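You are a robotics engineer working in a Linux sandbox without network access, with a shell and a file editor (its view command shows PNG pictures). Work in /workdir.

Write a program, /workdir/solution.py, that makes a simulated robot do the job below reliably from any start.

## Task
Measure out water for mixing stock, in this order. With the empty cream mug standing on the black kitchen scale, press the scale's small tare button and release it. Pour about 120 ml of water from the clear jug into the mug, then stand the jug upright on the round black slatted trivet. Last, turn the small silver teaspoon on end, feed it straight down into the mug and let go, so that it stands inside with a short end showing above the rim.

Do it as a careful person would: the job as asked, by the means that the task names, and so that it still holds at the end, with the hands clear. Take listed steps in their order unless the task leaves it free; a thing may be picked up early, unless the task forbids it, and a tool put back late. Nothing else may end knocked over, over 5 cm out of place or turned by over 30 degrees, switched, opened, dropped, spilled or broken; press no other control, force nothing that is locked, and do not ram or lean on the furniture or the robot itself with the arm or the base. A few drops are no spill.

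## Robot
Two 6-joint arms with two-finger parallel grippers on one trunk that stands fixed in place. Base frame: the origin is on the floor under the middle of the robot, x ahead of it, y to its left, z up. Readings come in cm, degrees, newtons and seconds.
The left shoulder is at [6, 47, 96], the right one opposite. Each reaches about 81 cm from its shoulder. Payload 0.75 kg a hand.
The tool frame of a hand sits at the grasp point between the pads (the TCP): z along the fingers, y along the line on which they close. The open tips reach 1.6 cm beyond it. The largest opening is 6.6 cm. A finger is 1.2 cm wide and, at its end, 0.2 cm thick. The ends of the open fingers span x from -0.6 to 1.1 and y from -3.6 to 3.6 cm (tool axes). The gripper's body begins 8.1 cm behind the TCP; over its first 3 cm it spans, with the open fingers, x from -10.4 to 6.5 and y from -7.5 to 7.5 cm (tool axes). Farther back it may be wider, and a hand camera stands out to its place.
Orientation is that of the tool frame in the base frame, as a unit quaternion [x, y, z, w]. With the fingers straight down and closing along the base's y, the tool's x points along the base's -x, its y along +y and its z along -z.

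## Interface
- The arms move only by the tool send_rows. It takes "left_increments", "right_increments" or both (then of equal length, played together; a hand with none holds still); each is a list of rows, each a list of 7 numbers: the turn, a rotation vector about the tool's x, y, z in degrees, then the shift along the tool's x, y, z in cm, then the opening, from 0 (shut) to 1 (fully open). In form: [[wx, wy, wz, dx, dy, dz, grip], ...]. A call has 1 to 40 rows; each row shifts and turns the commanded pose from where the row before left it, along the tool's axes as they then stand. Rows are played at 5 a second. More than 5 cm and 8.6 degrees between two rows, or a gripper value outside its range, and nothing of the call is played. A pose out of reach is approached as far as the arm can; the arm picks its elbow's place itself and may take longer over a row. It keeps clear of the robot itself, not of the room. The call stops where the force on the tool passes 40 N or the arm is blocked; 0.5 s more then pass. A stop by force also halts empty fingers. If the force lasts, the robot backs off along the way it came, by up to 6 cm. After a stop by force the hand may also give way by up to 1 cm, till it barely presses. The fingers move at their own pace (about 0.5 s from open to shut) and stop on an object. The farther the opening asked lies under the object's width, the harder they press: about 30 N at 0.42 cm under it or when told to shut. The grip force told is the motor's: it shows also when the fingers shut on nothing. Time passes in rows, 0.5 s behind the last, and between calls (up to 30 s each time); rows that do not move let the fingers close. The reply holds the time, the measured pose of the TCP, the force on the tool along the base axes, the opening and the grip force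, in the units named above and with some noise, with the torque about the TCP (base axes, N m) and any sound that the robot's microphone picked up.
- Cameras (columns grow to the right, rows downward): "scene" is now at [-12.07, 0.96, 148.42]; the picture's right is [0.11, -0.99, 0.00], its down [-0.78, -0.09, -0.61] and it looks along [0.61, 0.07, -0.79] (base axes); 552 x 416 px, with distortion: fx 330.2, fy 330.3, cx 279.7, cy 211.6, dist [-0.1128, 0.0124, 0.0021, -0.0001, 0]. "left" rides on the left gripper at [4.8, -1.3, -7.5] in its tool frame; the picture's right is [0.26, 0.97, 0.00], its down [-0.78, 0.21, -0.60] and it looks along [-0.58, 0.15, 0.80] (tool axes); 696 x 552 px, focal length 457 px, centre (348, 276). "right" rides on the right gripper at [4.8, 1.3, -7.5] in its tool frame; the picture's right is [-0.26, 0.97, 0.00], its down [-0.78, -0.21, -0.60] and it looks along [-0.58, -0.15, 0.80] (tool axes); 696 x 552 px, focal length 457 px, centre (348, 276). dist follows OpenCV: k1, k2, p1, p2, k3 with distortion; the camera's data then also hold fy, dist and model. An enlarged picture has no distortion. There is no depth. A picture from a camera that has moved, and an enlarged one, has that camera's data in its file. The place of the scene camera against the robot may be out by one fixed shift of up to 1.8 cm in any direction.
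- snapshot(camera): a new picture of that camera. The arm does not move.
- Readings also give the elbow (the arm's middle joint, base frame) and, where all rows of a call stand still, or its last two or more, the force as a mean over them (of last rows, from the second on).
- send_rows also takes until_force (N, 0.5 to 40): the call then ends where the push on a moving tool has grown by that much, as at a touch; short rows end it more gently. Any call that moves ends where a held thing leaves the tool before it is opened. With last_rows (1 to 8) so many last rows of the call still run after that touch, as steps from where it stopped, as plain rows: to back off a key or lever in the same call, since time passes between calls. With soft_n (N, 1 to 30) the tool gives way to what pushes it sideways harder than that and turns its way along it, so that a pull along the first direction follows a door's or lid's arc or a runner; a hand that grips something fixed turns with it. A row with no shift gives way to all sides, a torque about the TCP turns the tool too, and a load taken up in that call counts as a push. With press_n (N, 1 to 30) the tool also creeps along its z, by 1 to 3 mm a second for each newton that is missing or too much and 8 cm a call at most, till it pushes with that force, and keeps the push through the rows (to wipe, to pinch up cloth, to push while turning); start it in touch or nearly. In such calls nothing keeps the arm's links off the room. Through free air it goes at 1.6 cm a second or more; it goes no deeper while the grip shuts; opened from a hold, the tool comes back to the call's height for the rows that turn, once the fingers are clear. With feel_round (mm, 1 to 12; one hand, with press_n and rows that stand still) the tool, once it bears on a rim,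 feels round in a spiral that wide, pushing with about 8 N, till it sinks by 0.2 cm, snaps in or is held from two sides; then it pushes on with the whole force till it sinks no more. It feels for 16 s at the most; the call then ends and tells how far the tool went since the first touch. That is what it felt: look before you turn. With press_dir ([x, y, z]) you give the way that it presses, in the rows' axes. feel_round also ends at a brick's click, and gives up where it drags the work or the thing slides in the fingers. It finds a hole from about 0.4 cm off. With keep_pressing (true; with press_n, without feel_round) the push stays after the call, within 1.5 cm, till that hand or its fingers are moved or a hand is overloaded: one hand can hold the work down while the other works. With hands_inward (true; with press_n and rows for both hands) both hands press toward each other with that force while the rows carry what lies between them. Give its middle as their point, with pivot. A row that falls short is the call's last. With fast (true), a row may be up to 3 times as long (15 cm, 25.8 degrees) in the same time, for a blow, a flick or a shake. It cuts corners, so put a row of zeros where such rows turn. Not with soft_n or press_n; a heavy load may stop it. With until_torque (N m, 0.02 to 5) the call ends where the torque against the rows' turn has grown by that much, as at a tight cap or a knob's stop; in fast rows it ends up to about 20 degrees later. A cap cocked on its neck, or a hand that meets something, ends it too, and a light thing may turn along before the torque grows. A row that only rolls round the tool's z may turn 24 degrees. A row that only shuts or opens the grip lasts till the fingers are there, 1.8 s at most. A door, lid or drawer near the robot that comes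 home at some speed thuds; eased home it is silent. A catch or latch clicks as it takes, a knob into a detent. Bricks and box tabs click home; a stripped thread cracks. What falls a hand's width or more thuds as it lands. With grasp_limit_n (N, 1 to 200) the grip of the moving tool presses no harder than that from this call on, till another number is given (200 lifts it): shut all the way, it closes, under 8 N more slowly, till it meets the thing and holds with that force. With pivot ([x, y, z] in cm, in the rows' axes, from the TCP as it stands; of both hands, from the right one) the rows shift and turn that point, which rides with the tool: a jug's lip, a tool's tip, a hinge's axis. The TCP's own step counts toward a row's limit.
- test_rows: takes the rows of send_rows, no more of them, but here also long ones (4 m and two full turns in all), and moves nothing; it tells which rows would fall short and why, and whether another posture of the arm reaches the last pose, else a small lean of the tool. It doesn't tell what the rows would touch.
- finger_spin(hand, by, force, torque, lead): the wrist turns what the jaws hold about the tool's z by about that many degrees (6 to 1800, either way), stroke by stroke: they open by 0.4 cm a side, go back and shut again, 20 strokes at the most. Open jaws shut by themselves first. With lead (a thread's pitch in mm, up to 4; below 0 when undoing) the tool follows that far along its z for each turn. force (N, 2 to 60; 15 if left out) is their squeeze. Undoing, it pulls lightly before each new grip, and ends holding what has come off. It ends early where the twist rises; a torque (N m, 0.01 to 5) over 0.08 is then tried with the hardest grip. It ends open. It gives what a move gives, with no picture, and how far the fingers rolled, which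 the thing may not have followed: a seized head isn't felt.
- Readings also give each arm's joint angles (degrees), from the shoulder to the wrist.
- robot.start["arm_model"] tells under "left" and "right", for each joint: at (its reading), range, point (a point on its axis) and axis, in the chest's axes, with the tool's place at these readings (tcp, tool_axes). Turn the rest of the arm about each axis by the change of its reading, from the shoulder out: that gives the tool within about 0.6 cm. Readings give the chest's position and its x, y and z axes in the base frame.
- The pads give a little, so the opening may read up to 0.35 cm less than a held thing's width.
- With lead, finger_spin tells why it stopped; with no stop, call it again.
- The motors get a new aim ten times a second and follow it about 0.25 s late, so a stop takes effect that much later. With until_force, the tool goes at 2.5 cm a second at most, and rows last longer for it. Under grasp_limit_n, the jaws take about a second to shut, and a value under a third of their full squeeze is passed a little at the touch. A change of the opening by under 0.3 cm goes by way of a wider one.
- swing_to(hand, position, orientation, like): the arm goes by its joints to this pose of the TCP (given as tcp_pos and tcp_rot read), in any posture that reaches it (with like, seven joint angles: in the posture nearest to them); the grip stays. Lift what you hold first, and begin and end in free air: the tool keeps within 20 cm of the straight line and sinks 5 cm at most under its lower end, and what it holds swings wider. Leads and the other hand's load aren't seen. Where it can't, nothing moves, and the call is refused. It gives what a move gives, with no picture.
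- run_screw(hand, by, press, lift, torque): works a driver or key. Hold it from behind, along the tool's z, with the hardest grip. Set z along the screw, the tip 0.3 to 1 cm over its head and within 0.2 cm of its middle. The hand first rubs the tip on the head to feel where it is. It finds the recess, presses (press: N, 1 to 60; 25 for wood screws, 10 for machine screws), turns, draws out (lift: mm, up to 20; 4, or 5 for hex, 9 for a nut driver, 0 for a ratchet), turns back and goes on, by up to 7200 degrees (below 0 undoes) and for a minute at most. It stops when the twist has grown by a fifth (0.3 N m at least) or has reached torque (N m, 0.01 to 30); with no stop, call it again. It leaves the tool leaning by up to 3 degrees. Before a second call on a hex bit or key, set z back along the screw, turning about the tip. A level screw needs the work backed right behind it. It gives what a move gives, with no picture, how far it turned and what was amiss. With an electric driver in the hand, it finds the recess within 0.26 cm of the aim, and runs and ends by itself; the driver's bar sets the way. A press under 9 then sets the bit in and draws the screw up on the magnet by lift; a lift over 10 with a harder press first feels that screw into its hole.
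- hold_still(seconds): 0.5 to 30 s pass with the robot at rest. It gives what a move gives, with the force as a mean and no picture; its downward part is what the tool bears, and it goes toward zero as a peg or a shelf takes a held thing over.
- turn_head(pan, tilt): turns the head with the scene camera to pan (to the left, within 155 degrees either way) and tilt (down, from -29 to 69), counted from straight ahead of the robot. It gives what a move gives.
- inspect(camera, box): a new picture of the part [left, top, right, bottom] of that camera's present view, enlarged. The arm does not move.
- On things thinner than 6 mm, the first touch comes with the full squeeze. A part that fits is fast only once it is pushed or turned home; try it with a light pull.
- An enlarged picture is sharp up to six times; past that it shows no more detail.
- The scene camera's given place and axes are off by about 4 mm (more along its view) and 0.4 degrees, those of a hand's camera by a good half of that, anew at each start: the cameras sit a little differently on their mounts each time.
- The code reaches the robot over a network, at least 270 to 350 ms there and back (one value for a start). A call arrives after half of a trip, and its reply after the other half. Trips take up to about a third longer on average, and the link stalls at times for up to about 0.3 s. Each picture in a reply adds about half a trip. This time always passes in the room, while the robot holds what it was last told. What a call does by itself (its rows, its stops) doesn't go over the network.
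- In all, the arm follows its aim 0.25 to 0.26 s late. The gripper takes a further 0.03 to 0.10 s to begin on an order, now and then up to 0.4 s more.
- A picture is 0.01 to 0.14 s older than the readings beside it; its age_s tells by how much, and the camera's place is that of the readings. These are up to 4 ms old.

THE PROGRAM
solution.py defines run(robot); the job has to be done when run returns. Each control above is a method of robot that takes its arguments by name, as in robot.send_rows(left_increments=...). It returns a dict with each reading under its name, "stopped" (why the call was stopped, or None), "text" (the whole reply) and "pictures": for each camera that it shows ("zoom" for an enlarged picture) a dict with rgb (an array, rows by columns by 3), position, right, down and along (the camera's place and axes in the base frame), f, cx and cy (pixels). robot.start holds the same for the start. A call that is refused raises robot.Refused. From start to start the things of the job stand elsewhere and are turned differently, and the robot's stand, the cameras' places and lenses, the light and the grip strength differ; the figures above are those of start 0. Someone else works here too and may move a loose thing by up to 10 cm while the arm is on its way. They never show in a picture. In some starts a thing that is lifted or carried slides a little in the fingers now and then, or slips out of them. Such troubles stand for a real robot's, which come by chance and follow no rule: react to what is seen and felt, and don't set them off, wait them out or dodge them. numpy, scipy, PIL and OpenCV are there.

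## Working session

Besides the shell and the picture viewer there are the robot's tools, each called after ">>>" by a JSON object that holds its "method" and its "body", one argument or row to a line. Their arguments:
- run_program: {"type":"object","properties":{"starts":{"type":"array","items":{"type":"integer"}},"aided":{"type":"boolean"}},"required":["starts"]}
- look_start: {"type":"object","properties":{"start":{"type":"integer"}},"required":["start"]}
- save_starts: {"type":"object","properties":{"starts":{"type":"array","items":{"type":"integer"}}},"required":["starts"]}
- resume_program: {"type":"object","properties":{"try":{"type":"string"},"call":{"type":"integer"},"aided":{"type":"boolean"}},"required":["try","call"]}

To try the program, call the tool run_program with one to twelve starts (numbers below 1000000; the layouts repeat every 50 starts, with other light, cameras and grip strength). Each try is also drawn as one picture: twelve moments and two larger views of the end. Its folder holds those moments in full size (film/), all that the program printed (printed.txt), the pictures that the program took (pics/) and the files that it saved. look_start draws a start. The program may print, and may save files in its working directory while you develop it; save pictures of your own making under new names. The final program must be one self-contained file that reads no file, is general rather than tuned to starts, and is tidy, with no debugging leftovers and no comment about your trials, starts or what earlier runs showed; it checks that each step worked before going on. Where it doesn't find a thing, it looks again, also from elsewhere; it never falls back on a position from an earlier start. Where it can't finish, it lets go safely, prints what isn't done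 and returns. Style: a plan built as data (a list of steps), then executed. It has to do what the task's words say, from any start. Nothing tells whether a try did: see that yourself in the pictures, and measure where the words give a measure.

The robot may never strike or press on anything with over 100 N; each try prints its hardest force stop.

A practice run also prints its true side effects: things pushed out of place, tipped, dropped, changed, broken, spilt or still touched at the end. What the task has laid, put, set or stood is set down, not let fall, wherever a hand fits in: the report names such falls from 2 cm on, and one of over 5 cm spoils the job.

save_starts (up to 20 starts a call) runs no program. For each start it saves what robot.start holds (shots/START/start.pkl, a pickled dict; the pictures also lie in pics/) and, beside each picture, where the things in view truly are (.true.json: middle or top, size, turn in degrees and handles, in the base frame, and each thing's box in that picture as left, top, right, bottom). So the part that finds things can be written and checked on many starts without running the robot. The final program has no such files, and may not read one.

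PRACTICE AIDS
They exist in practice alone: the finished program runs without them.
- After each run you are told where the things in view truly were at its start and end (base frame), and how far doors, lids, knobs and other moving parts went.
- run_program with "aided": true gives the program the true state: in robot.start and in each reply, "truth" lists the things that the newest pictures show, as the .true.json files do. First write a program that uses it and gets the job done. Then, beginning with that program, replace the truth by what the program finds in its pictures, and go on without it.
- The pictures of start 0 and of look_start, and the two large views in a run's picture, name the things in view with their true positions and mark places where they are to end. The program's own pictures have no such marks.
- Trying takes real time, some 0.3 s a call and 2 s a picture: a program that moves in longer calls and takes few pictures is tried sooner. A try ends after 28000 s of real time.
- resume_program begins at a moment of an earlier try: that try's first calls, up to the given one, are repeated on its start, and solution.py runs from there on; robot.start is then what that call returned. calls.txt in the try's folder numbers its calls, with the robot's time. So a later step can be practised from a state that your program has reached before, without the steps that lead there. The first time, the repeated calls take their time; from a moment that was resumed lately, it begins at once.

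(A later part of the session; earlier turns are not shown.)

>>> {"method": "run_program", "body": {
  "starts": [402,405,414,419,422,430,443,404,420,437,448,411]
}}

```text
start 402: the program ran to its end; ended at 361 s after 229 calls; force stops 0; side effects: none; picture: runs/061_start402/film.png
truly, at the start (base frame, cm): kitchen scale tare button middle [30.4, 1.0, 86.9], slid to -0.0 (shut 0.0, open 0.2); water jug middle [34.1, -19.7, 92.2], turned -38.0 degrees; mug middle [40.8, 4.7, 91.5], turned -90.0 degrees; trivet middle [59.8, -19.2, 85.9], turned 44.0 degrees; teaspoon middle [38.6, 27.9, 85.7], turned 151.0 degrees; kitchen scale middle [39.0, 6.5, 85.9], turned -90.0 degrees
truly, at the end (base frame, cm): kitchen scale tare button middle [30.4, 1.0, 86.9], slid to -0.0 (shut 0.0, open 0.2); water jug middle [59.6, -19.4, 94.0], turned -94.0 degrees; mug middle [40.8, 4.7, 91.5], turned -90.0 degrees; trivet middle [59.8, -19.2, 85.9], turned 44.0 degrees; teaspoon middle [40.4, 4.4, 93.9], turned 73.0 degrees; heat knob middle [53.0, 40.8, 88.2], turned to -0.0 degrees (shut 0.0, open -250.0)
truly, parts that move: kitchen scale tare button slides from 0 (shut) to 2 (open) mm: -0 at the start, -0 to 2 on the way, -0 at the end; heat knob turns from 0 (shut) to -250 (open) degrees: -0 at the start, -0 to -0 on the way, -0 at the end; packet drawer slides from 0 (shut) to 330 (open) mm: 0 at the start, 0 to 0 on the way, 0 at the end
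Could not stand the teaspoon in the mug: the teaspoon is not seen in the hand.
Done, with 123 g of water in the mug.

start 405: the program ran to its end; ended at 317 s after 222 calls; force stops 0; side effects: none; picture: runs/061_start405/film.png
truly, at the start (base frame, cm): kitchen scale tare button middle [35.4, 4.4, 86.9], slid to -0.0 (shut 0.0, open 0.2); water jug middle [38.4, -13.2, 92.2], turned -122.0 degrees; mug middle [45.8, 8.1, 91.5], turned -90.0 degrees; trivet middle [68.4, -20.1, 85.9], turned -88.0 degrees; teaspoon middle [44.8, 26.2, 85.7], turned 146.0 degrees; kitchen scale middle [44.0, 9.9, 85.9], turned -90.0 degrees
truly, at the end (base frame, cm): kitchen scale tare button middle [35.4, 4.4, 86.9], slid to -0.0 (shut 0.0, open 0.2); water jug middle [68.2, -20.0, 94.0], turned -98.0 degrees; mug middle [45.8, 8.1, 91.5], turned -90.0 degrees; trivet middle [68.4, -20.1, 85.9], turned -88.0 degrees; teaspoon middle [44.5, 8.3, 93.9], turned 54.0 degrees; heat knob middle [58.0, 40.8, 88.2], turned to -0.0 degrees (shut 0.0, open -250.0)
truly, parts that move: kitchen scale tare button slides from 0 (shut) to 2 (open) mm: -0 at the start, -0 to 2 on the way, -0 at the end; heat knob turns from 0 (shut) to -250 (open) degrees: -0 at the start, -0 to -0 on the way, -0 at the end; packet drawer slides from 0 (shut) to 330 (open) mm: 0 at the start, 0 to 0 on the way, 0 at the end
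Could not pick up the teaspoon: the hand's camera does not show the thing where it was.
Done, with 115 g of water in the mug.

start 414: the program ran to its end; ended at 368 s after 246 calls; force stops 0; side effects: none; picture: runs/061_start414/film.png
truly, at the start (base frame, cm): kitchen scale tare button middle [30.4, 1.5, 86.9], slid to -0.0 (shut 0.0, open 0.2); water jug middle [38.2, -22.0, 92.2], turned 106.0 degrees; mug middle [40.8, 5.2, 91.5], turned -90.0 degrees; trivet middle [62.5, -0.4, 85.9], turned -101.0 degrees; teaspoon middle [29.0, 38.6, 85.7], turned 156.0 degrees; kitchen scale middle [39.0, 7.0, 85.9], turned -90.0 degrees; sponge middle [64.0, -65.0, 92.6]
truly, at the end (base frame, cm): kitchen scale tare button middle [30.4, 1.5, 86.9], slid to -0.0 (shut 0.0, open 0.2); water jug middle [62.6, -0.2, 94.0], turned -89.0 degrees; mug middle [40.8, 5.2, 91.5], turned -90.0 degrees; trivet middle [62.5, -0.4, 85.9], turned -101.0 degrees; teaspoon middle [40.5, 5.0, 93.8], turned 65.0 degrees; heat knob middle [53.0, 35.8, 88.2], turned to -0.0 degrees (shut 0.0, open -250.0)
truly, parts that move: kitchen scale tare button slides from 0 (shut) to 2 (open) mm: -0 at the start, -0 to 2 on the way, -0 at the end; heat knob turns from 0 (shut) to -250 (open) degrees: -0 at the start, -0 to -0 on the way, -0 at the end; packet drawer slides from 0 (shut) to 330 (open) mm: 0 at the start, 0 to 0 on the way, 0 at the end; utensil drawer slides from 0 (shut) to 330 (open) mm: 0 at the start, 0 to 0 on the way, 0 at the end
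Could not pick up the teaspoon: the left arm did not get there: stopped in row 8 (left hand): the held thing left the tool; the commanded pose is now the measured one.
Done, with 119 g of water in the mug.

start 419: the program ran to its end; ended at 298 s after 204 calls; force stops 0; side effects: none; picture: runs/061_start419/film.png
truly, at the start (base frame, cm): kitchen scale tare button middle [23.6, 1.5, 86.9], slid to -0.0 (shut 0.0, open 0.2); water jug middle [32.4, -19.3, 92.2], turned 87.0 degrees; mug middle [34.0, 5.2, 91.5], turned -90.0 degrees; trivet middle [56.2, -17.2, 85.9], turned 94.0 degrees; teaspoon middle [34.5, 30.2, 85.7], turned 134.0 degrees; kitchen scale middle [32.2, 7.0, 85.9], turned -90.0 degrees
truly, at the end (base frame, cm): kitchen scale tare button middle [23.6, 1.5, 86.9], slid to -0.0 (shut 0.0, open 0.2); water jug middle [56.5, -17.5, 94.0], turned -96.0 degrees; mug middle [34.0, 5.2, 91.5], turned -90.0 degrees; trivet middle [56.2, -17.2, 85.9], turned 94.0 degrees; teaspoon middle [31.7, 6.2, 94.1], turned 37.0 degrees; heat knob middle [53.0, 45.8, 88.2], turned to -0.0 degrees (shut 0.0, open -250.0)
truly, parts that move: kitchen scale tare button slides from 0 (shut) to 2 (open) mm: -0 at the start, -0 to 2 on the way, -0 at the end; heat knob turns from 0 (shut) to -250 (open) degrees: -0 at the start, -0 to -0 on the way, -0 at the end; packet drawer slides from 0 (shut) to 330 (open) mm: 0 at the start, 0 to 0 on the way, 0 at the end
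Done, with 117 g of water in the mug.

start 422: the program ran to its end; ended at 301 s after 198 calls; force stops 0; side effects: none; picture: runs/061_start422/film.png
truly, at the start (base frame, cm): kitchen scale tare button middle [26.4, -3.5, 86.9], slid to -0.0 (shut 0.0, open 0.2); water jug middle [33.9, -19.1, 92.2], turned -148.0 degrees; mug middle [36.8, 0.2, 91.5], turned -90.0 degrees; trivet middle [56.4, -20.2, 85.9], turned -102.0 degrees; teaspoon middle [42.0, 29.8, 85.7], turned 163.0 degrees; kitchen scale middle [35.0, 2.0, 85.9], turned -90.0 degrees
truly, at the end (base frame, cm): kitchen scale tare button middle [26.4, -3.5, 86.9], slid to -0.0 (shut 0.0, open 0.2); water jug middle [56.5, -20.3, 94.0], turned -95.0 degrees; mug middle [36.8, 0.2, 91.5], turned -90.0 degrees; trivet middle [56.4, -20.2, 85.9], turned -102.0 degrees; teaspoon middle [36.9, -0.1, 93.8], turned 82.0 degrees; heat knob middle [53.0, 40.8, 88.2], turned to -0.0 degrees (shut 0.0, open -250.0)
truly, parts that move: kitchen scale tare button slides from 0 (shut) to 2 (open) mm: -0 at the start, -0 to 2 on the way, -0 at the end; heat knob turns from 0 (shut) to -250 (open) degrees: -0 at the start, -0 to -0 on the way, -0 at the end; packet drawer slides from 0 (shut) to 330 (open) mm: 0 at the start, 0 to 0 on the way, 0 at the end; utensil drawer slides from 0 (shut) to 330 (open) mm: 0 at the start, 0 to 0 on the way, 0 at the end
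Done, with 118 g of water in the mug.

start 430: the program ran to its end; ended at 304 s after 201 calls; force stops 0; side effects: none; picture: runs/061_start430/film.png
truly, at the start (base frame, cm): kitchen scale tare button middle [35.4, 4.9, 86.9], slid to -0.0 (shut 0.0, open 0.2); water jug middle [41.7, -13.3, 92.2], turned 117.0 degrees; mug middle [45.8, 8.6, 91.5], turned -90.0 degrees; trivet middle [66.7, -19.0, 85.9], turned 148.0 degrees; teaspoon middle [46.3, 27.6, 85.7], turned 148.0 degrees; kitchen scale middle [44.0, 10.4, 85.9], turned -90.0 degrees
truly, at the end (base frame, cm): kitchen scale tare button middle [35.4, 4.9, 86.9], slid to -0.0 (shut 0.0, open 0.2); water jug middle [66.8, -19.0, 94.0], turned -99.0 degrees; mug middle [45.8, 8.6, 91.5], turned -90.0 degrees; trivet middle [66.7, -19.0, 85.9], turned 148.0 degrees; teaspoon middle [45.3, 8.4, 93.8], turned 70.0 degrees; heat knob middle [58.0, 40.8, 88.2], turned to -0.0 degrees (shut 0.0, open -250.0)
truly, parts that move: kitchen scale tare button slides from 0 (shut) to 2 (open) mm: -0 at the start, -0 to 2 on the way, -0 at the end; heat knob turns from 0 (shut) to -250 (open) degrees: -0 at the start, -0 to -0 on the way, -0 at the end; packet drawer slides from 0 (shut) to 330 (open) mm: 0 at the start, 0 to 0 on the way, 0 at the end
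Done, with 119 g of water in the mug.

start 443: the program ran to its end; ended at 326 s after 223 calls; force stops 0; side effects: none; picture: runs/061_start443/film.png
truly, at the start (base frame, cm): kitchen scale tare button middle [30.4, 3.3, 86.9], slid to -0.0 (shut 0.0, open 0.2); water jug middle [36.5, -20.0, 92.2], turned -129.0 degrees; mug middle [40.8, 7.0, 91.5], turned -90.0 degrees; trivet middle [57.1, -18.9, 85.9], turned -2.0 degrees; teaspoon middle [44.3, 24.4, 85.7], turned 166.0 degrees; kitchen scale middle [39.0, 8.8, 85.9], turned -90.0 degrees
truly, at the end (base frame, cm): kitchen scale tare button middle [30.4, 3.3, 86.9], slid to -0.0 (shut 0.0, open 0.2); water jug middle [57.3, -19.0, 94.0], turned -96.0 degrees; mug middle [40.8, 7.0, 91.5], turned -90.0 degrees; trivet middle [57.1, -18.9, 85.9], turned -2.0 degrees; teaspoon middle [40.6, 6.4, 94.0], turned 87.0 degrees; heat knob middle [53.0, 40.8, 88.2], turned to -0.0 degrees (shut 0.0, open -250.0)
truly, parts that move: kitchen scale tare button slides from 0 (shut) to 2 (open) mm: -0 at the start, -0 to 2 on the way, -0 at the end; heat knob turns from 0 (shut) to -250 (open) degrees: -0 at the start, -0 to -0 on the way, -0 at the end; packet drawer slides from 0 (shut) to 330 (open) mm: 0 at the start, 0 to 0 on the way, 0 at the end
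Could not pick up the teaspoon: the hand's camera does not show the thing where it was.
Done, with 117 g of water in the mug.

start 404: the program ran to its end; ended at 308 s after 211 calls; force stops 0; side effects: none; picture: runs/061_start404/film.png
truly, at the start (base frame, cm): kitchen scale tare button middle [35.4, -3.0, 86.9], slid to -0.0 (shut 0.0, open 0.2); water jug middle [40.9, -20.9, 92.2], turned 125.0 degrees; mug middle [45.8, 0.7, 91.5], turned -90.0 degrees; trivet middle [64.4, -24.9, 85.9], turned 173.0 degrees; teaspoon middle [31.5, 27.3, 85.7], turned 77.0 degrees; kitchen scale middle [44.0, 2.5, 85.9], turned -90.0 degrees
truly, at the end (base frame, cm): kitchen scale tare button middle [35.4, -3.0, 86.9], slid to -0.0 (shut 0.0, open 0.2); water jug middle [64.2, -25.1, 94.0], turned -104.0 degrees; mug middle [45.8, 0.7, 91.5], turned -90.0 degrees; trivet middle [64.4, -24.9, 85.9], turned 173.0 degrees; teaspoon middle [46.3, 0.4, 93.9], turned 119.0 degrees; heat knob middle [58.0, 35.8, 88.2], turned to -0.0 degrees (shut 0.0, open -250.0)
truly, parts that move: kitchen scale tare button slides from 0 (shut) to 2 (open) mm: -0 at the start, -0 to 2 on the way, -0 at the end; heat knob turns from 0 (shut) to -250 (open) degrees: -0 at the start, -0 to -0 on the way, -0 at the end; packet drawer slides from 0 (shut) to 330 (open) mm: 0 at the start, 0 to 0 on the way, 0 at the end
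Done, with 122 g of water in the mug.

start 420: the program ran to its end; ended at 267 s after 188 calls; force stops 0; side effects: none; picture: runs/061_start420/film.png
truly, at the start (base frame, cm): kitchen scale tare button middle [30.4, 10.0, 86.9], slid to -0.0 (shut 0.0, open 0.2); water jug middle [38.1, -14.1, 92.2], turned -74.0 degrees; mug middle [40.8, 13.7, 91.5], turned -90.0 degrees; trivet middle [59.3, -13.0, 85.9], turned 178.0 degrees; teaspoon middle [28.5, 43.6, 85.7], turned 45.0 degrees; kitchen scale middle [39.0, 15.5, 85.9], turned -90.0 degrees; sponge middle [64.0, -55.0, 92.6]
truly, at the end (base frame, cm): kitchen scale tare button middle [30.4, 10.0, 86.9], slid to -0.0 (shut 0.0, open 0.2); water jug middle [59.3, -13.2, 94.0], turned -95.0 degrees; mug middle [40.8, 13.7, 91.5], turned -90.0 degrees; trivet middle [59.3, -13.0, 85.9], turned 178.0 degrees; teaspoon middle [40.6, 13.2, 93.9], turned 110.0 degrees; heat knob middle [53.0, 45.8, 88.2], turned to -0.0 degrees (shut 0.0, open -250.0); kitchen scale middle [39.0, 15.5, 85.9], turned -90.0 degrees
truly, parts that move: kitchen scale tare button slides from 0 (shut) to 2 (open) mm: -0 at the start, -0 to 2 on the way, -0 at the end; heat knob turns from 0 (shut) to -250 (open) degrees: -0 at the start, -0 to -0 on the way, -0 at the end; packet drawer slides from 0 (shut) to 330 (open) mm: 0 at the start, 0 to 0 on the way, 0 at the end; utensil drawer slides from 0 (shut) to 330 (open) mm: 0 at the start, 0 to 0 on the way, 0 at the end
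Done, with 117 g of water in the mug.

start 437: the program ran to its end; ended at 296 s after 215 calls; force stops 0; side effects: none; picture: runs/061_start437/film.png
truly, at the start (base frame, cm): kitchen scale tare button middle [32.5, -3.5, 86.9], slid to -0.0 (shut 0.0, open 0.2); water jug middle [40.6, -17.7, 92.2], turned 104.0 degrees; mug middle [42.9, 0.2, 91.5], turned -90.0 degrees; trivet middle [65.0, -25.3, 85.9], turned -2.0 degrees; teaspoon middle [38.1, 29.6, 85.7], turned -41.0 degrees; kitchen scale middle [41.1, 2.0, 85.9], turned -90.0 degrees
truly, at the end (base frame, cm): kitchen scale tare button middle [32.5, -3.5, 86.9], slid to -0.0 (shut 0.0, open 0.2); water jug middle [65.4, -25.8, 94.0], turned -107.0 degrees; mug middle [42.9, 0.2, 91.5], turned -90.0 degrees; trivet middle [65.0, -25.3, 85.9], turned -2.0 degrees; teaspoon middle [43.6, 0.0, 93.9], turned 114.0 degrees; heat knob middle [58.0, 40.8, 88.2], turned to -0.0 degrees (shut 0.0, open -250.0)
truly, parts that move: kitchen scale tare button slides from 0 (shut) to 2 (open) mm: -0 at the start, -0 to 2 on the way, -0 at the end; heat knob turns from 0 (shut) to -250 (open) degrees: -0 at the start, -0 to -0 on the way, -0 at the end; packet drawer slides from 0 (shut) to 330 (open) mm: 0 at the start, 0 to 0 on the way, 0 at the end; kettle switch turns from 0 (shut) to 14 (open) degrees: 0 at the start, 0 to 0 on the way, 0 at the end; utensil drawer slides from 0 (shut) to 330 (open) mm: 0 at the start, 0 to 0 on the way, 0 at the end
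Done, with 121 g of water in the mug.

start 448: the program ran to its end; ended at 360 s after 256 calls; force stops 0; side effects: none; picture: runs/061_start448/film.png
truly, at the start (base frame, cm): kitchen scale tare button middle [30.0, -3.5, 86.9], slid to -0.0 (shut 0.0, open 0.2); water jug middle [37.0, -23.6, 92.2], turned -68.0 degrees; mug middle [40.4, 0.2, 91.5], turned -90.0 degrees; trivet middle [56.7, -24.9, 85.9], turned -90.0 degrees; teaspoon middle [31.7, 27.7, 85.7], turned -74.0 degrees; kitchen scale middle [38.6, 2.0, 85.9], turned -90.0 degrees
truly, at the end (base frame, cm): kitchen scale tare button middle [30.0, -3.5, 86.9], slid to -0.0 (shut 0.0, open 0.2); water jug middle [56.9, -25.4, 94.0], turned -99.0 degrees; mug middle [40.4, 0.2, 91.5], turned -90.0 degrees; trivet middle [56.7, -24.9, 85.9], turned -90.0 degrees; teaspoon middle [41.0, -0.1, 93.9], turned 110.0 degrees; heat knob middle [58.0, 40.8, 88.2], turned to -0.0 degrees (shut 0.0, open -250.0)
truly, parts that move: kitchen scale tare button slides from 0 (shut) to 2 (open) mm: -0 at the start, -0 to 2 on the way, -0 at the end; heat knob turns from 0 (shut) to -250 (open) degrees: -0 at the start, -0 to -0 on the way, -0 at the end; packet drawer slides from 0 (shut) to 330 (open) mm: 0 at the start, 0 to 0 on the way, 0 at the end
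Could not turn the teaspoon on end: the left arm did not get there: stopped in row 17 (left hand): the held thing left the tool; the commanded pose is now the measured one.
Done, with 119 g of water in the mug.

start 411: the program ran to its end; ended at 308 s after 212 calls; force stops 0; side effects: none; picture: runs/061_start411/film.png
truly, at the start (base frame, cm): kitchen scale tare button middle [30.4, -4.3, 86.9], slid to -0.0 (shut 0.0, open 0.2); water jug middle [35.5, -20.1, 92.2], turned 37.0 degrees; mug middle [40.8, -0.6, 91.5], turned -90.0 degrees; trivet middle [59.7, -23.0, 85.9], turned 115.0 degrees; teaspoon middle [31.2, 24.8, 85.7], turned 96.0 degrees; kitchen scale middle [39.0, 1.2, 85.9], turned -90.0 degrees; heat knob middle [53.0, 30.8, 88.2], turned to -0.0 degrees (shut 0.0, open -250.0)
truly, at the end (base frame, cm): kitchen scale tare button middle [30.4, -4.3, 86.9], slid to -0.0 (shut 0.0, open 0.2); water jug middle [59.7, -23.3, 94.0], turned -100.0 degrees; mug middle [40.8, -0.6, 91.5], turned -90.0 degrees; trivet middle [59.7, -23.0, 85.9], turned 115.0 degrees; teaspoon middle [42.1, -0.3, 93.8], turned 137.0 degrees; heat knob middle [53.0, 30.8, 88.2], turned to -0.0 degrees (shut 0.0, open -250.0)
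truly, parts that move: kitchen scale tare button slides from 0 (shut) to 2 (open) mm: -0 at the start, -0 to 2 on the way, -0 at the end; heat knob turns from 0 (shut) to -250 (open) degrees: -0 at the start, -0 to -0 on the way, -0 at the end; packet drawer slides from 0 (shut) to 330 (open) mm: 0 at the start, 0 to 0 on the way, 0 at the end; utensil drawer slides from 0 (shut) to 330 (open) mm: 0 at the start, 0 to 0 on the way, 0 at the end
Done, with 120 g of water in the mug.
```

```bash
cd /workdir && for s in 402 405 414 419 443 448; do echo "== $s"; cat runs/061_start$s/printed.txt; ls runs/061_start$s runs/061_start$s/film | tr '\n' ' '; ls runs/061_start$s/pics | wc -l; done; tail -60 runs/061_start402/calls.txt | cut -c1-170
```

```text
== 402
Could not stand the teaspoon in the mug: the teaspoon is not seen in the hand.
Done, with 123 g of water in the mug.
runs/061_start402: calls.txt film film.png pics printed.txt solution.py  runs/061_start402/film: 00_0s.png 01_15s.png 02_41s.png 03_68s.png 04_89s.png 05_120s.png 06_145s.png 07_180s.png 08_216s.png 09_245s.png 10_313s.png 11_361s.png 238
== 405
Could not pick up the teaspoon: the hand's camera does not show the thing where it was.
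Done, with 115 g of water in the mug.
runs/061_start405: calls.txt film film.png pics printed.txt solution.py  runs/061_start405/film: 00_0s.png 01_16s.png 02_39s.png 03_60s.png 04_78s.png 05_108s.png 06_129s.png 07_159s.png 08_195s.png 09_224s.png 10_280s.png 11_317s.png 250
== 414
Could not pick up the teaspoon: the left arm did not get there: stopped in row 8 (left hand): the held thing left the tool; the commanded pose is now the measured one.
Done, with 119 g of water in the mug.
runs/061_start414: calls.txt film film.png pics printed.txt solution.py  runs/061_start414/film: 00_0s.png 01_12s.png 02_29s.png 03_60s.png 04_92s.png 05_109s.png 06_144s.png 07_170s.png 08_210s.png 09_260s.png 10_296s.png 11_368s.png 276
== 419
Done, with 117 g of water in the mug.
runs/061_start419: calls.txt film film.png pics printed.txt solution.py  runs/061_start419/film: 00_0s.png 01_16s.png 02_32s.png 03_63s.png 04_85s.png 05_106s.png 06_131s.png 07_154s.png 08_181s.png 09_227s.png 10_266s.png 11_298s.png 224
== 443
Could not pick up the teaspoon: the hand's camera does not show the thing where it was.
Done, with 117 g of water in the mug.
runs/061_start443: calls.txt film film.png pics printed.txt solution.py  runs/061_start443/film: 00_0s.png 01_15s.png 02_39s.png 03_59s.png 04_84s.png 05_110s.png 06_141s.png 07_165s.png 08_209s.png 09_242s.png 10_288s.png 11_326s.png 258
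== 448
Could not turn the teaspoon on end: the left arm did not get there: stopped in row 17 (left hand): the held thing left the tool; the commanded pose is now the measured one.
Done, with 119 g of water in the mug.
runs/061_start448: calls.txt film film.png pics printed.txt solution.py  runs/061_start448/film: 00_0s.png 01_18s.png 02_37s.png 03_66s.png 04_93s.png 05_109s.png 06_146s.png 07_172s.png 08_222s.png 09_267s.png 10_301s.png 11_360s.png 270
170 242.9 s send_rows
171 243.9 s send_rows
172 245.0 s send_rows
173 245.3 s snapshot
174 248.2 s send_rows
175 249.2 s send_rows
176 254.1 s send_rows
177 255.1 s send_rows
178 256.8 s send_rows
179 259.3 s send_rows
180 264.9 s send_rows
181 268.4 s send_rows
182 269.6 s send_rows
183 270.7 s send_rows
184 271.7 s send_rows
185 272.1 s inspect
186 272.9 s inspect
187 278.9 s send_rows
188 283.7 s send_rows
189 285.9 s send_rows
190 288.4 s send_rows
191 295.9 s send_rows
192 296.2 s inspect
193 302.3 s send_rows
194 303.6 s send_rows
195 303.9 s snapshot
196 306.4 s send_rows
197 306.7 s snapshot
198 308.5 s send_rows
199 313.3 s send_rows
200 314.4 s send_rows
201 316.0 s send_rows
202 318.5 s send_rows
203 323.8 s send_rows
204 327.5 s send_rows
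205 328.5 s send_rows
206 329.5 s send_rows
207 329.9 s inspect
208 330.9 s inspect
209 333.5 s send_rows
210 333.8 s inspect
211 335.2 s send_rows
212 335.6 s inspect
213 337.4 s send_rows
214 337.8 s inspect
215 340.0 s send_rows
216 340.3 s inspect
217 341.5 s send_rows
218 341.9 s inspect
219 343.1 s send_rows
220 343.4 s inspect
221 344.6 s send_rows
222 344.9 s inspect
223 346.1 s send_rows
224 346.5 s inspect
225 349.1 s send_rows
226 350.6 s send_rows
227 352.8 s send_rows
228 360.2 s send_rows
229 360.6 s inspect
```

View /workdir/runs/061_start402/film.png

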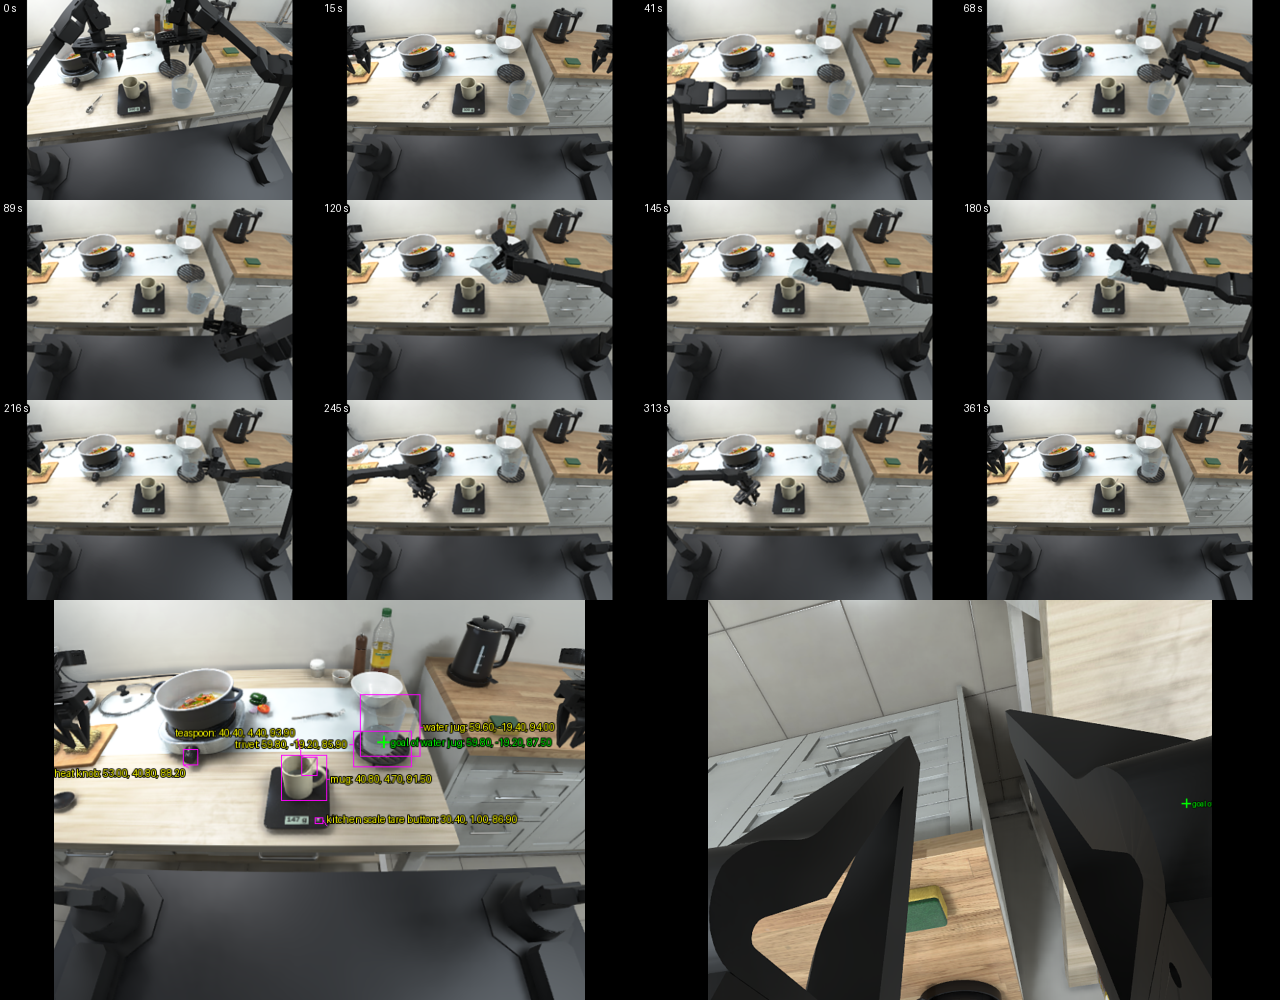

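View /workdir/runs/061_start419/film.png

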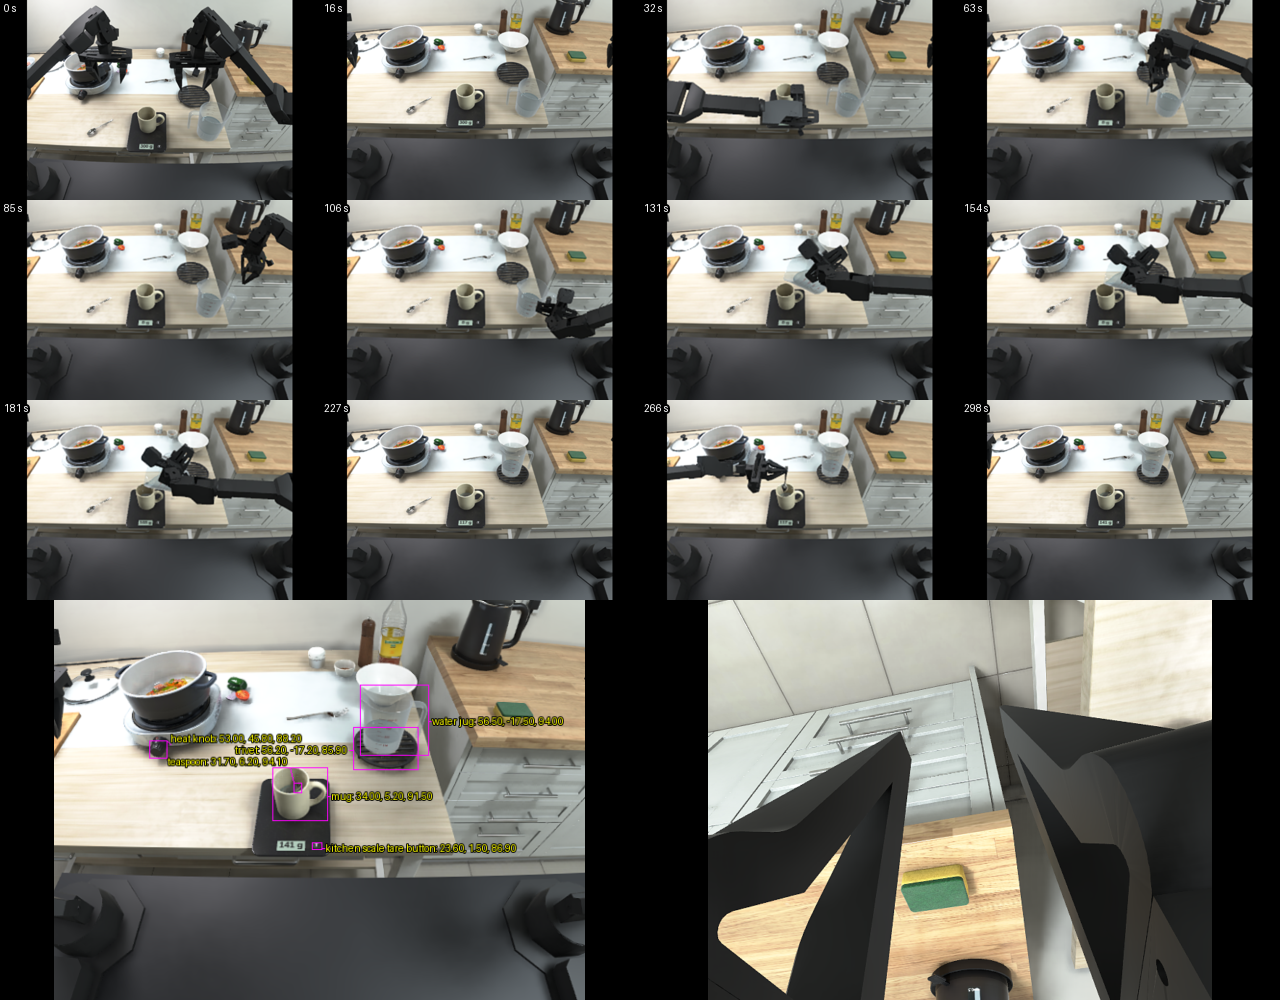

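```bash
cd /workdir && for s in 402 405 414 443 448; do echo "== $s"; ls runs/061_start$s/pics | grep png | tail -42 | tr '\n' ' '; echo; done; python3 - <<'P'
import cv2,glob,numpy as np
ss=[402,405,414,419,422,430,443,404,420,437,448,411]
ims=[]
for s in ss:
    f=sorted(glob.glob(f'runs/061_start{s}/film/*.png'))[-1]
    im=cv2.imread(f); h,w=im.shape[:2]
    im=im[int(.12*h):int(.68*h),int(.3*w):int(.8*w)]
    im=cv2.resize(im,(440,370),interpolation=cv2.INTER_CUBIC); cv2.putText(im,str(s),(5,20),0,0.7,(0,0,255),2); ims.append(im)
cv2.imwrite('/tmp/ends.png',np.vstack([np.hstack(ims[i:i+4]) for i in range(0,12,4)]))
P
```

```text
== 402
147_zoom.png 148_zoom.png 149_zoom.png 152_zoom.png 153_zoom.png 155_zoom.png 156_zoom.png 158_zoom.png 159_zoom.png 160_zoom.png 162_zoom.png 163_zoom.png 167_zoom.png 171_zoom.png 172_zoom.png 174_zoom.png 175_zoom.png 183_zoom.png 185_zoom.png 186_zoom.png 187_zoom.png 189_scene.png 190_zoom.png 191_zoom.png 194_left.png 199_left.png 212_zoom.png 213_zoom.png 221_zoom.png 224_left.png 226_left.png 237_zoom.png 239_zoom.png 241_zoom.png 243_zoom.png 245_zoom.png 247_zoom.png 249_zoom.png 251_zoom.png 253_zoom.png 255_zoom.png 261_zoom.png 
== 405
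156_zoom.png 160_zoom.png 161_zoom.png 163_zoom.png 164_zoom.png 173_zoom.png 174_zoom.png 175_zoom.png 176_zoom.png 178_scene.png 179_zoom.png 180_zoom.png 183_left.png 187_left.png 190_zoom.png 191_zoom.png 193_scene.png 194_zoom.png 195_zoom.png 196_zoom.png 197_zoom.png 198_zoom.png 199_zoom.png 200_zoom.png 201_zoom.png 202_zoom.png 203_zoom.png 204_zoom.png 205_zoom.png 211_left.png 214_left.png 229_zoom.png 230_zoom.png 232_zoom.png 234_zoom.png 236_zoom.png 239_zoom.png 241_zoom.png 243_zoom.png 245_zoom.png 247_zoom.png 253_zoom.png 
== 414
184_zoom.png 185_zoom.png 194_zoom.png 195_zoom.png 196_zoom.png 197_zoom.png 199_scene.png 200_zoom.png 201_zoom.png 204_left.png 206_left.png 218_zoom.png 219_zoom.png 221_scene.png 222_zoom.png 223_zoom.png 224_zoom.png 225_zoom.png 226_zoom.png 227_zoom.png 228_zoom.png 229_zoom.png 230_zoom.png 231_zoom.png 232_zoom.png 233_zoom.png 235_zoom.png 236_zoom.png 239_left.png 241_left.png 255_zoom.png 256_zoom.png 259_zoom.png 260_zoom.png 262_zoom.png 264_zoom.png 266_zoom.png 268_zoom.png 271_zoom.png 273_zoom.png 275_zoom.png 280_zoom.png 
== 443
163_zoom.png 165_zoom.png 166_zoom.png 175_zoom.png 176_zoom.png 177_zoom.png 178_zoom.png 180_scene.png 181_zoom.png 182_zoom.png 186_left.png 189_left.png 193_zoom.png 194_zoom.png 196_scene.png 197_zoom.png 198_zoom.png 199_zoom.png 200_zoom.png 201_zoom.png 202_zoom.png 203_zoom.png 204_zoom.png 205_zoom.png 206_zoom.png 207_zoom.png 208_zoom.png 210_zoom.png 213_left.png 216_left.png 229_zoom.png 230_zoom.png 232_zoom.png 234_zoom.png 236_zoom.png 239_zoom.png 241_zoom.png 243_zoom.png 245_zoom.png 247_zoom.png 249_zoom.png 255_zoom.png 
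== 448
191_zoom.png 192_zoom.png 193_zoom.png 195_scene.png 196_zoom.png 197_zoom.png 200_left.png 205_left.png 217_zoom.png 218_zoom.png 221_scene.png 222_zoom.png 223_zoom.png 224_zoom.png 225_zoom.png 226_zoom.png 227_zoom.png 228_zoom.png 229_zoom.png 230_zoom.png 231_zoom.png 232_zoom.png 233_zoom.png 234_zoom.png 235_zoom.png 241_left.png 244_left.png 257_zoom.png 258_zoom.png 262_zoom.png 263_zoom.png 265_zoom.png 267_zoom.png 269_zoom.png 272_zoom.png 274_zoom.png 276_zoom.png 278_zoom.png 280_zoom.png 282_zoom.png 284_zoom.png 290_zoom.png 
```

View /tmp/ends.png

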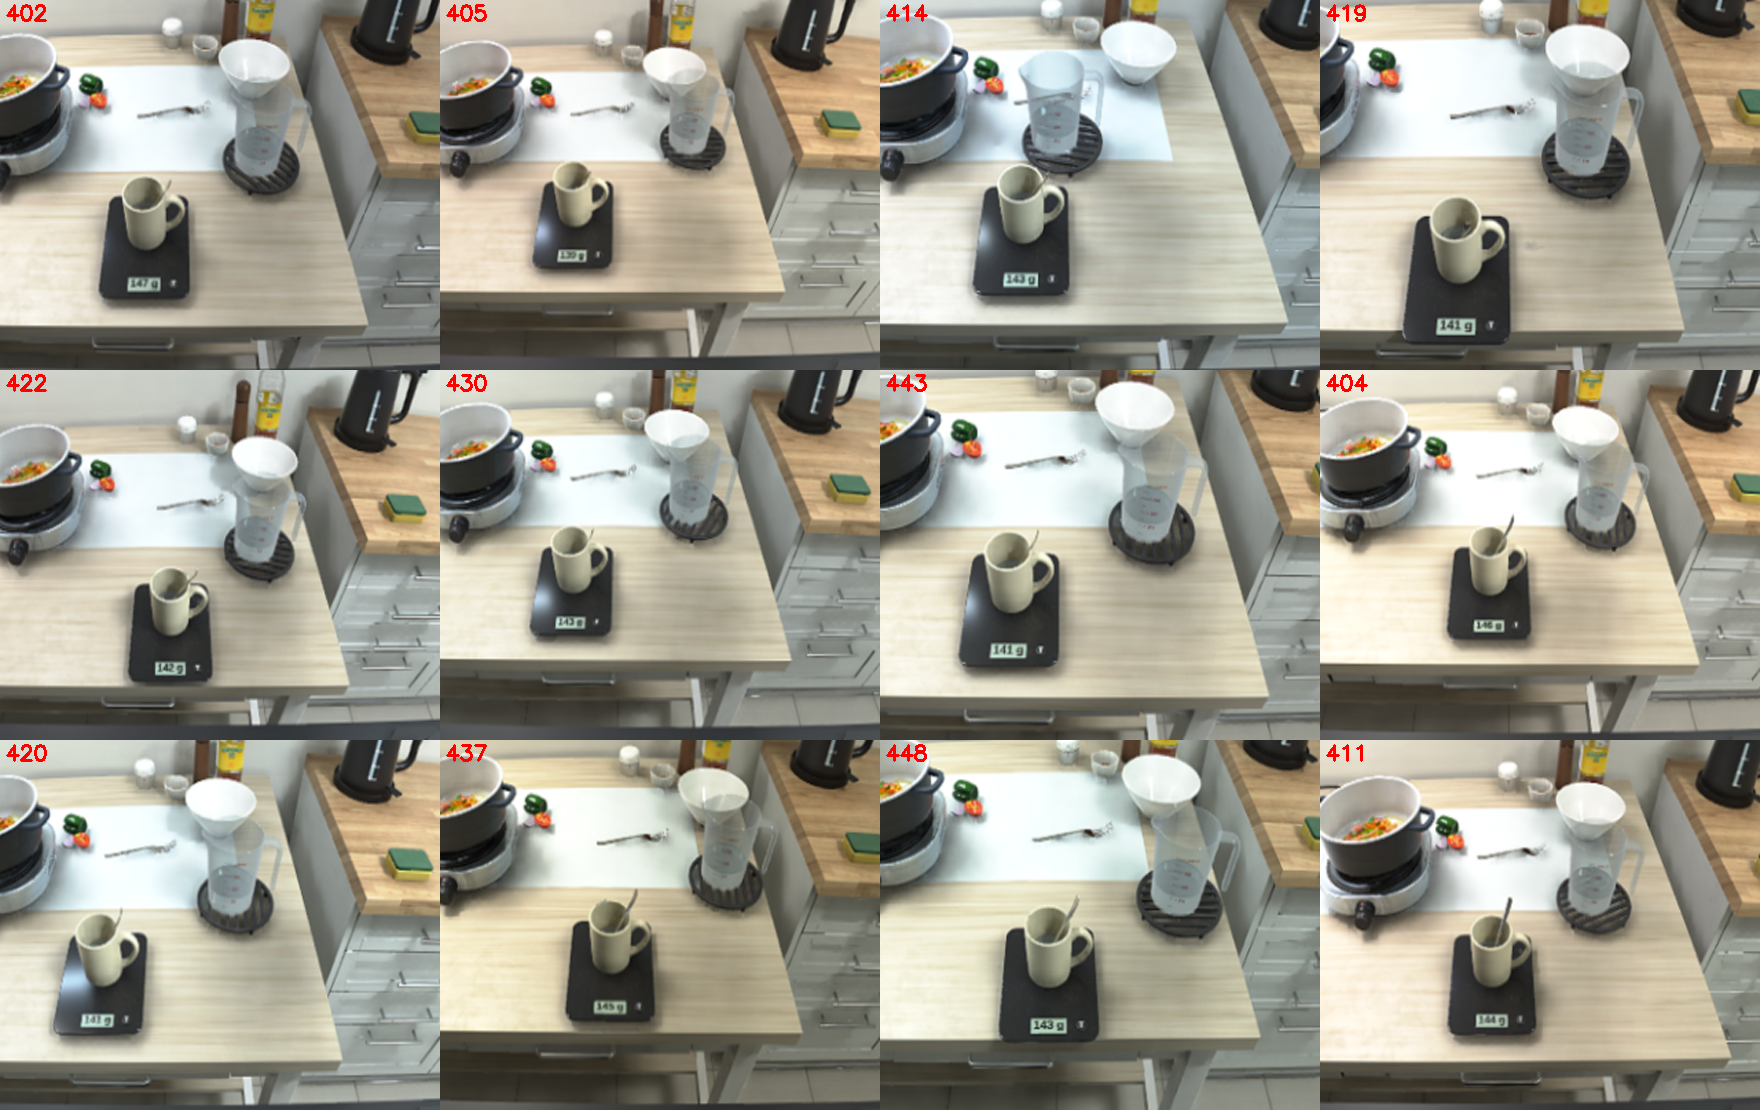

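```bash
cd /workdir && python3 - <<'P'
import cv2,glob,numpy as np
rows={402:['191_zoom','194_left','199_left','213_zoom','221_zoom','239_zoom'],
405:['180_zoom','183_left','187_left','193_scene','211_left','230_zoom'],
443:['182_zoom','186_left','189_left','196_scene','213_left','230_zoom'],
414:['201_zoom','204_left','206_left','221_scene','239_left','256_zoom'],
448:['197_zoom','200_left','205_left','221_scene','241_left','258_zoom']}
out=[]
for s,ns in rows.items():
    r=[]
    for n in ns:
        im=cv2.resize(cv2.imread(f'runs/061_start{s}/pics/{n}.png'),(333,250),interpolation=cv2.INTER_AREA); cv2.putText(im,f'{s} {n}',(5,18),0,0.55,(0,0,255),2); r.append(im)
    out.append(np.hstack(r))
cv2.imwrite('/tmp/tr.png',np.vstack(out))
P
```

```text
(no output)
```

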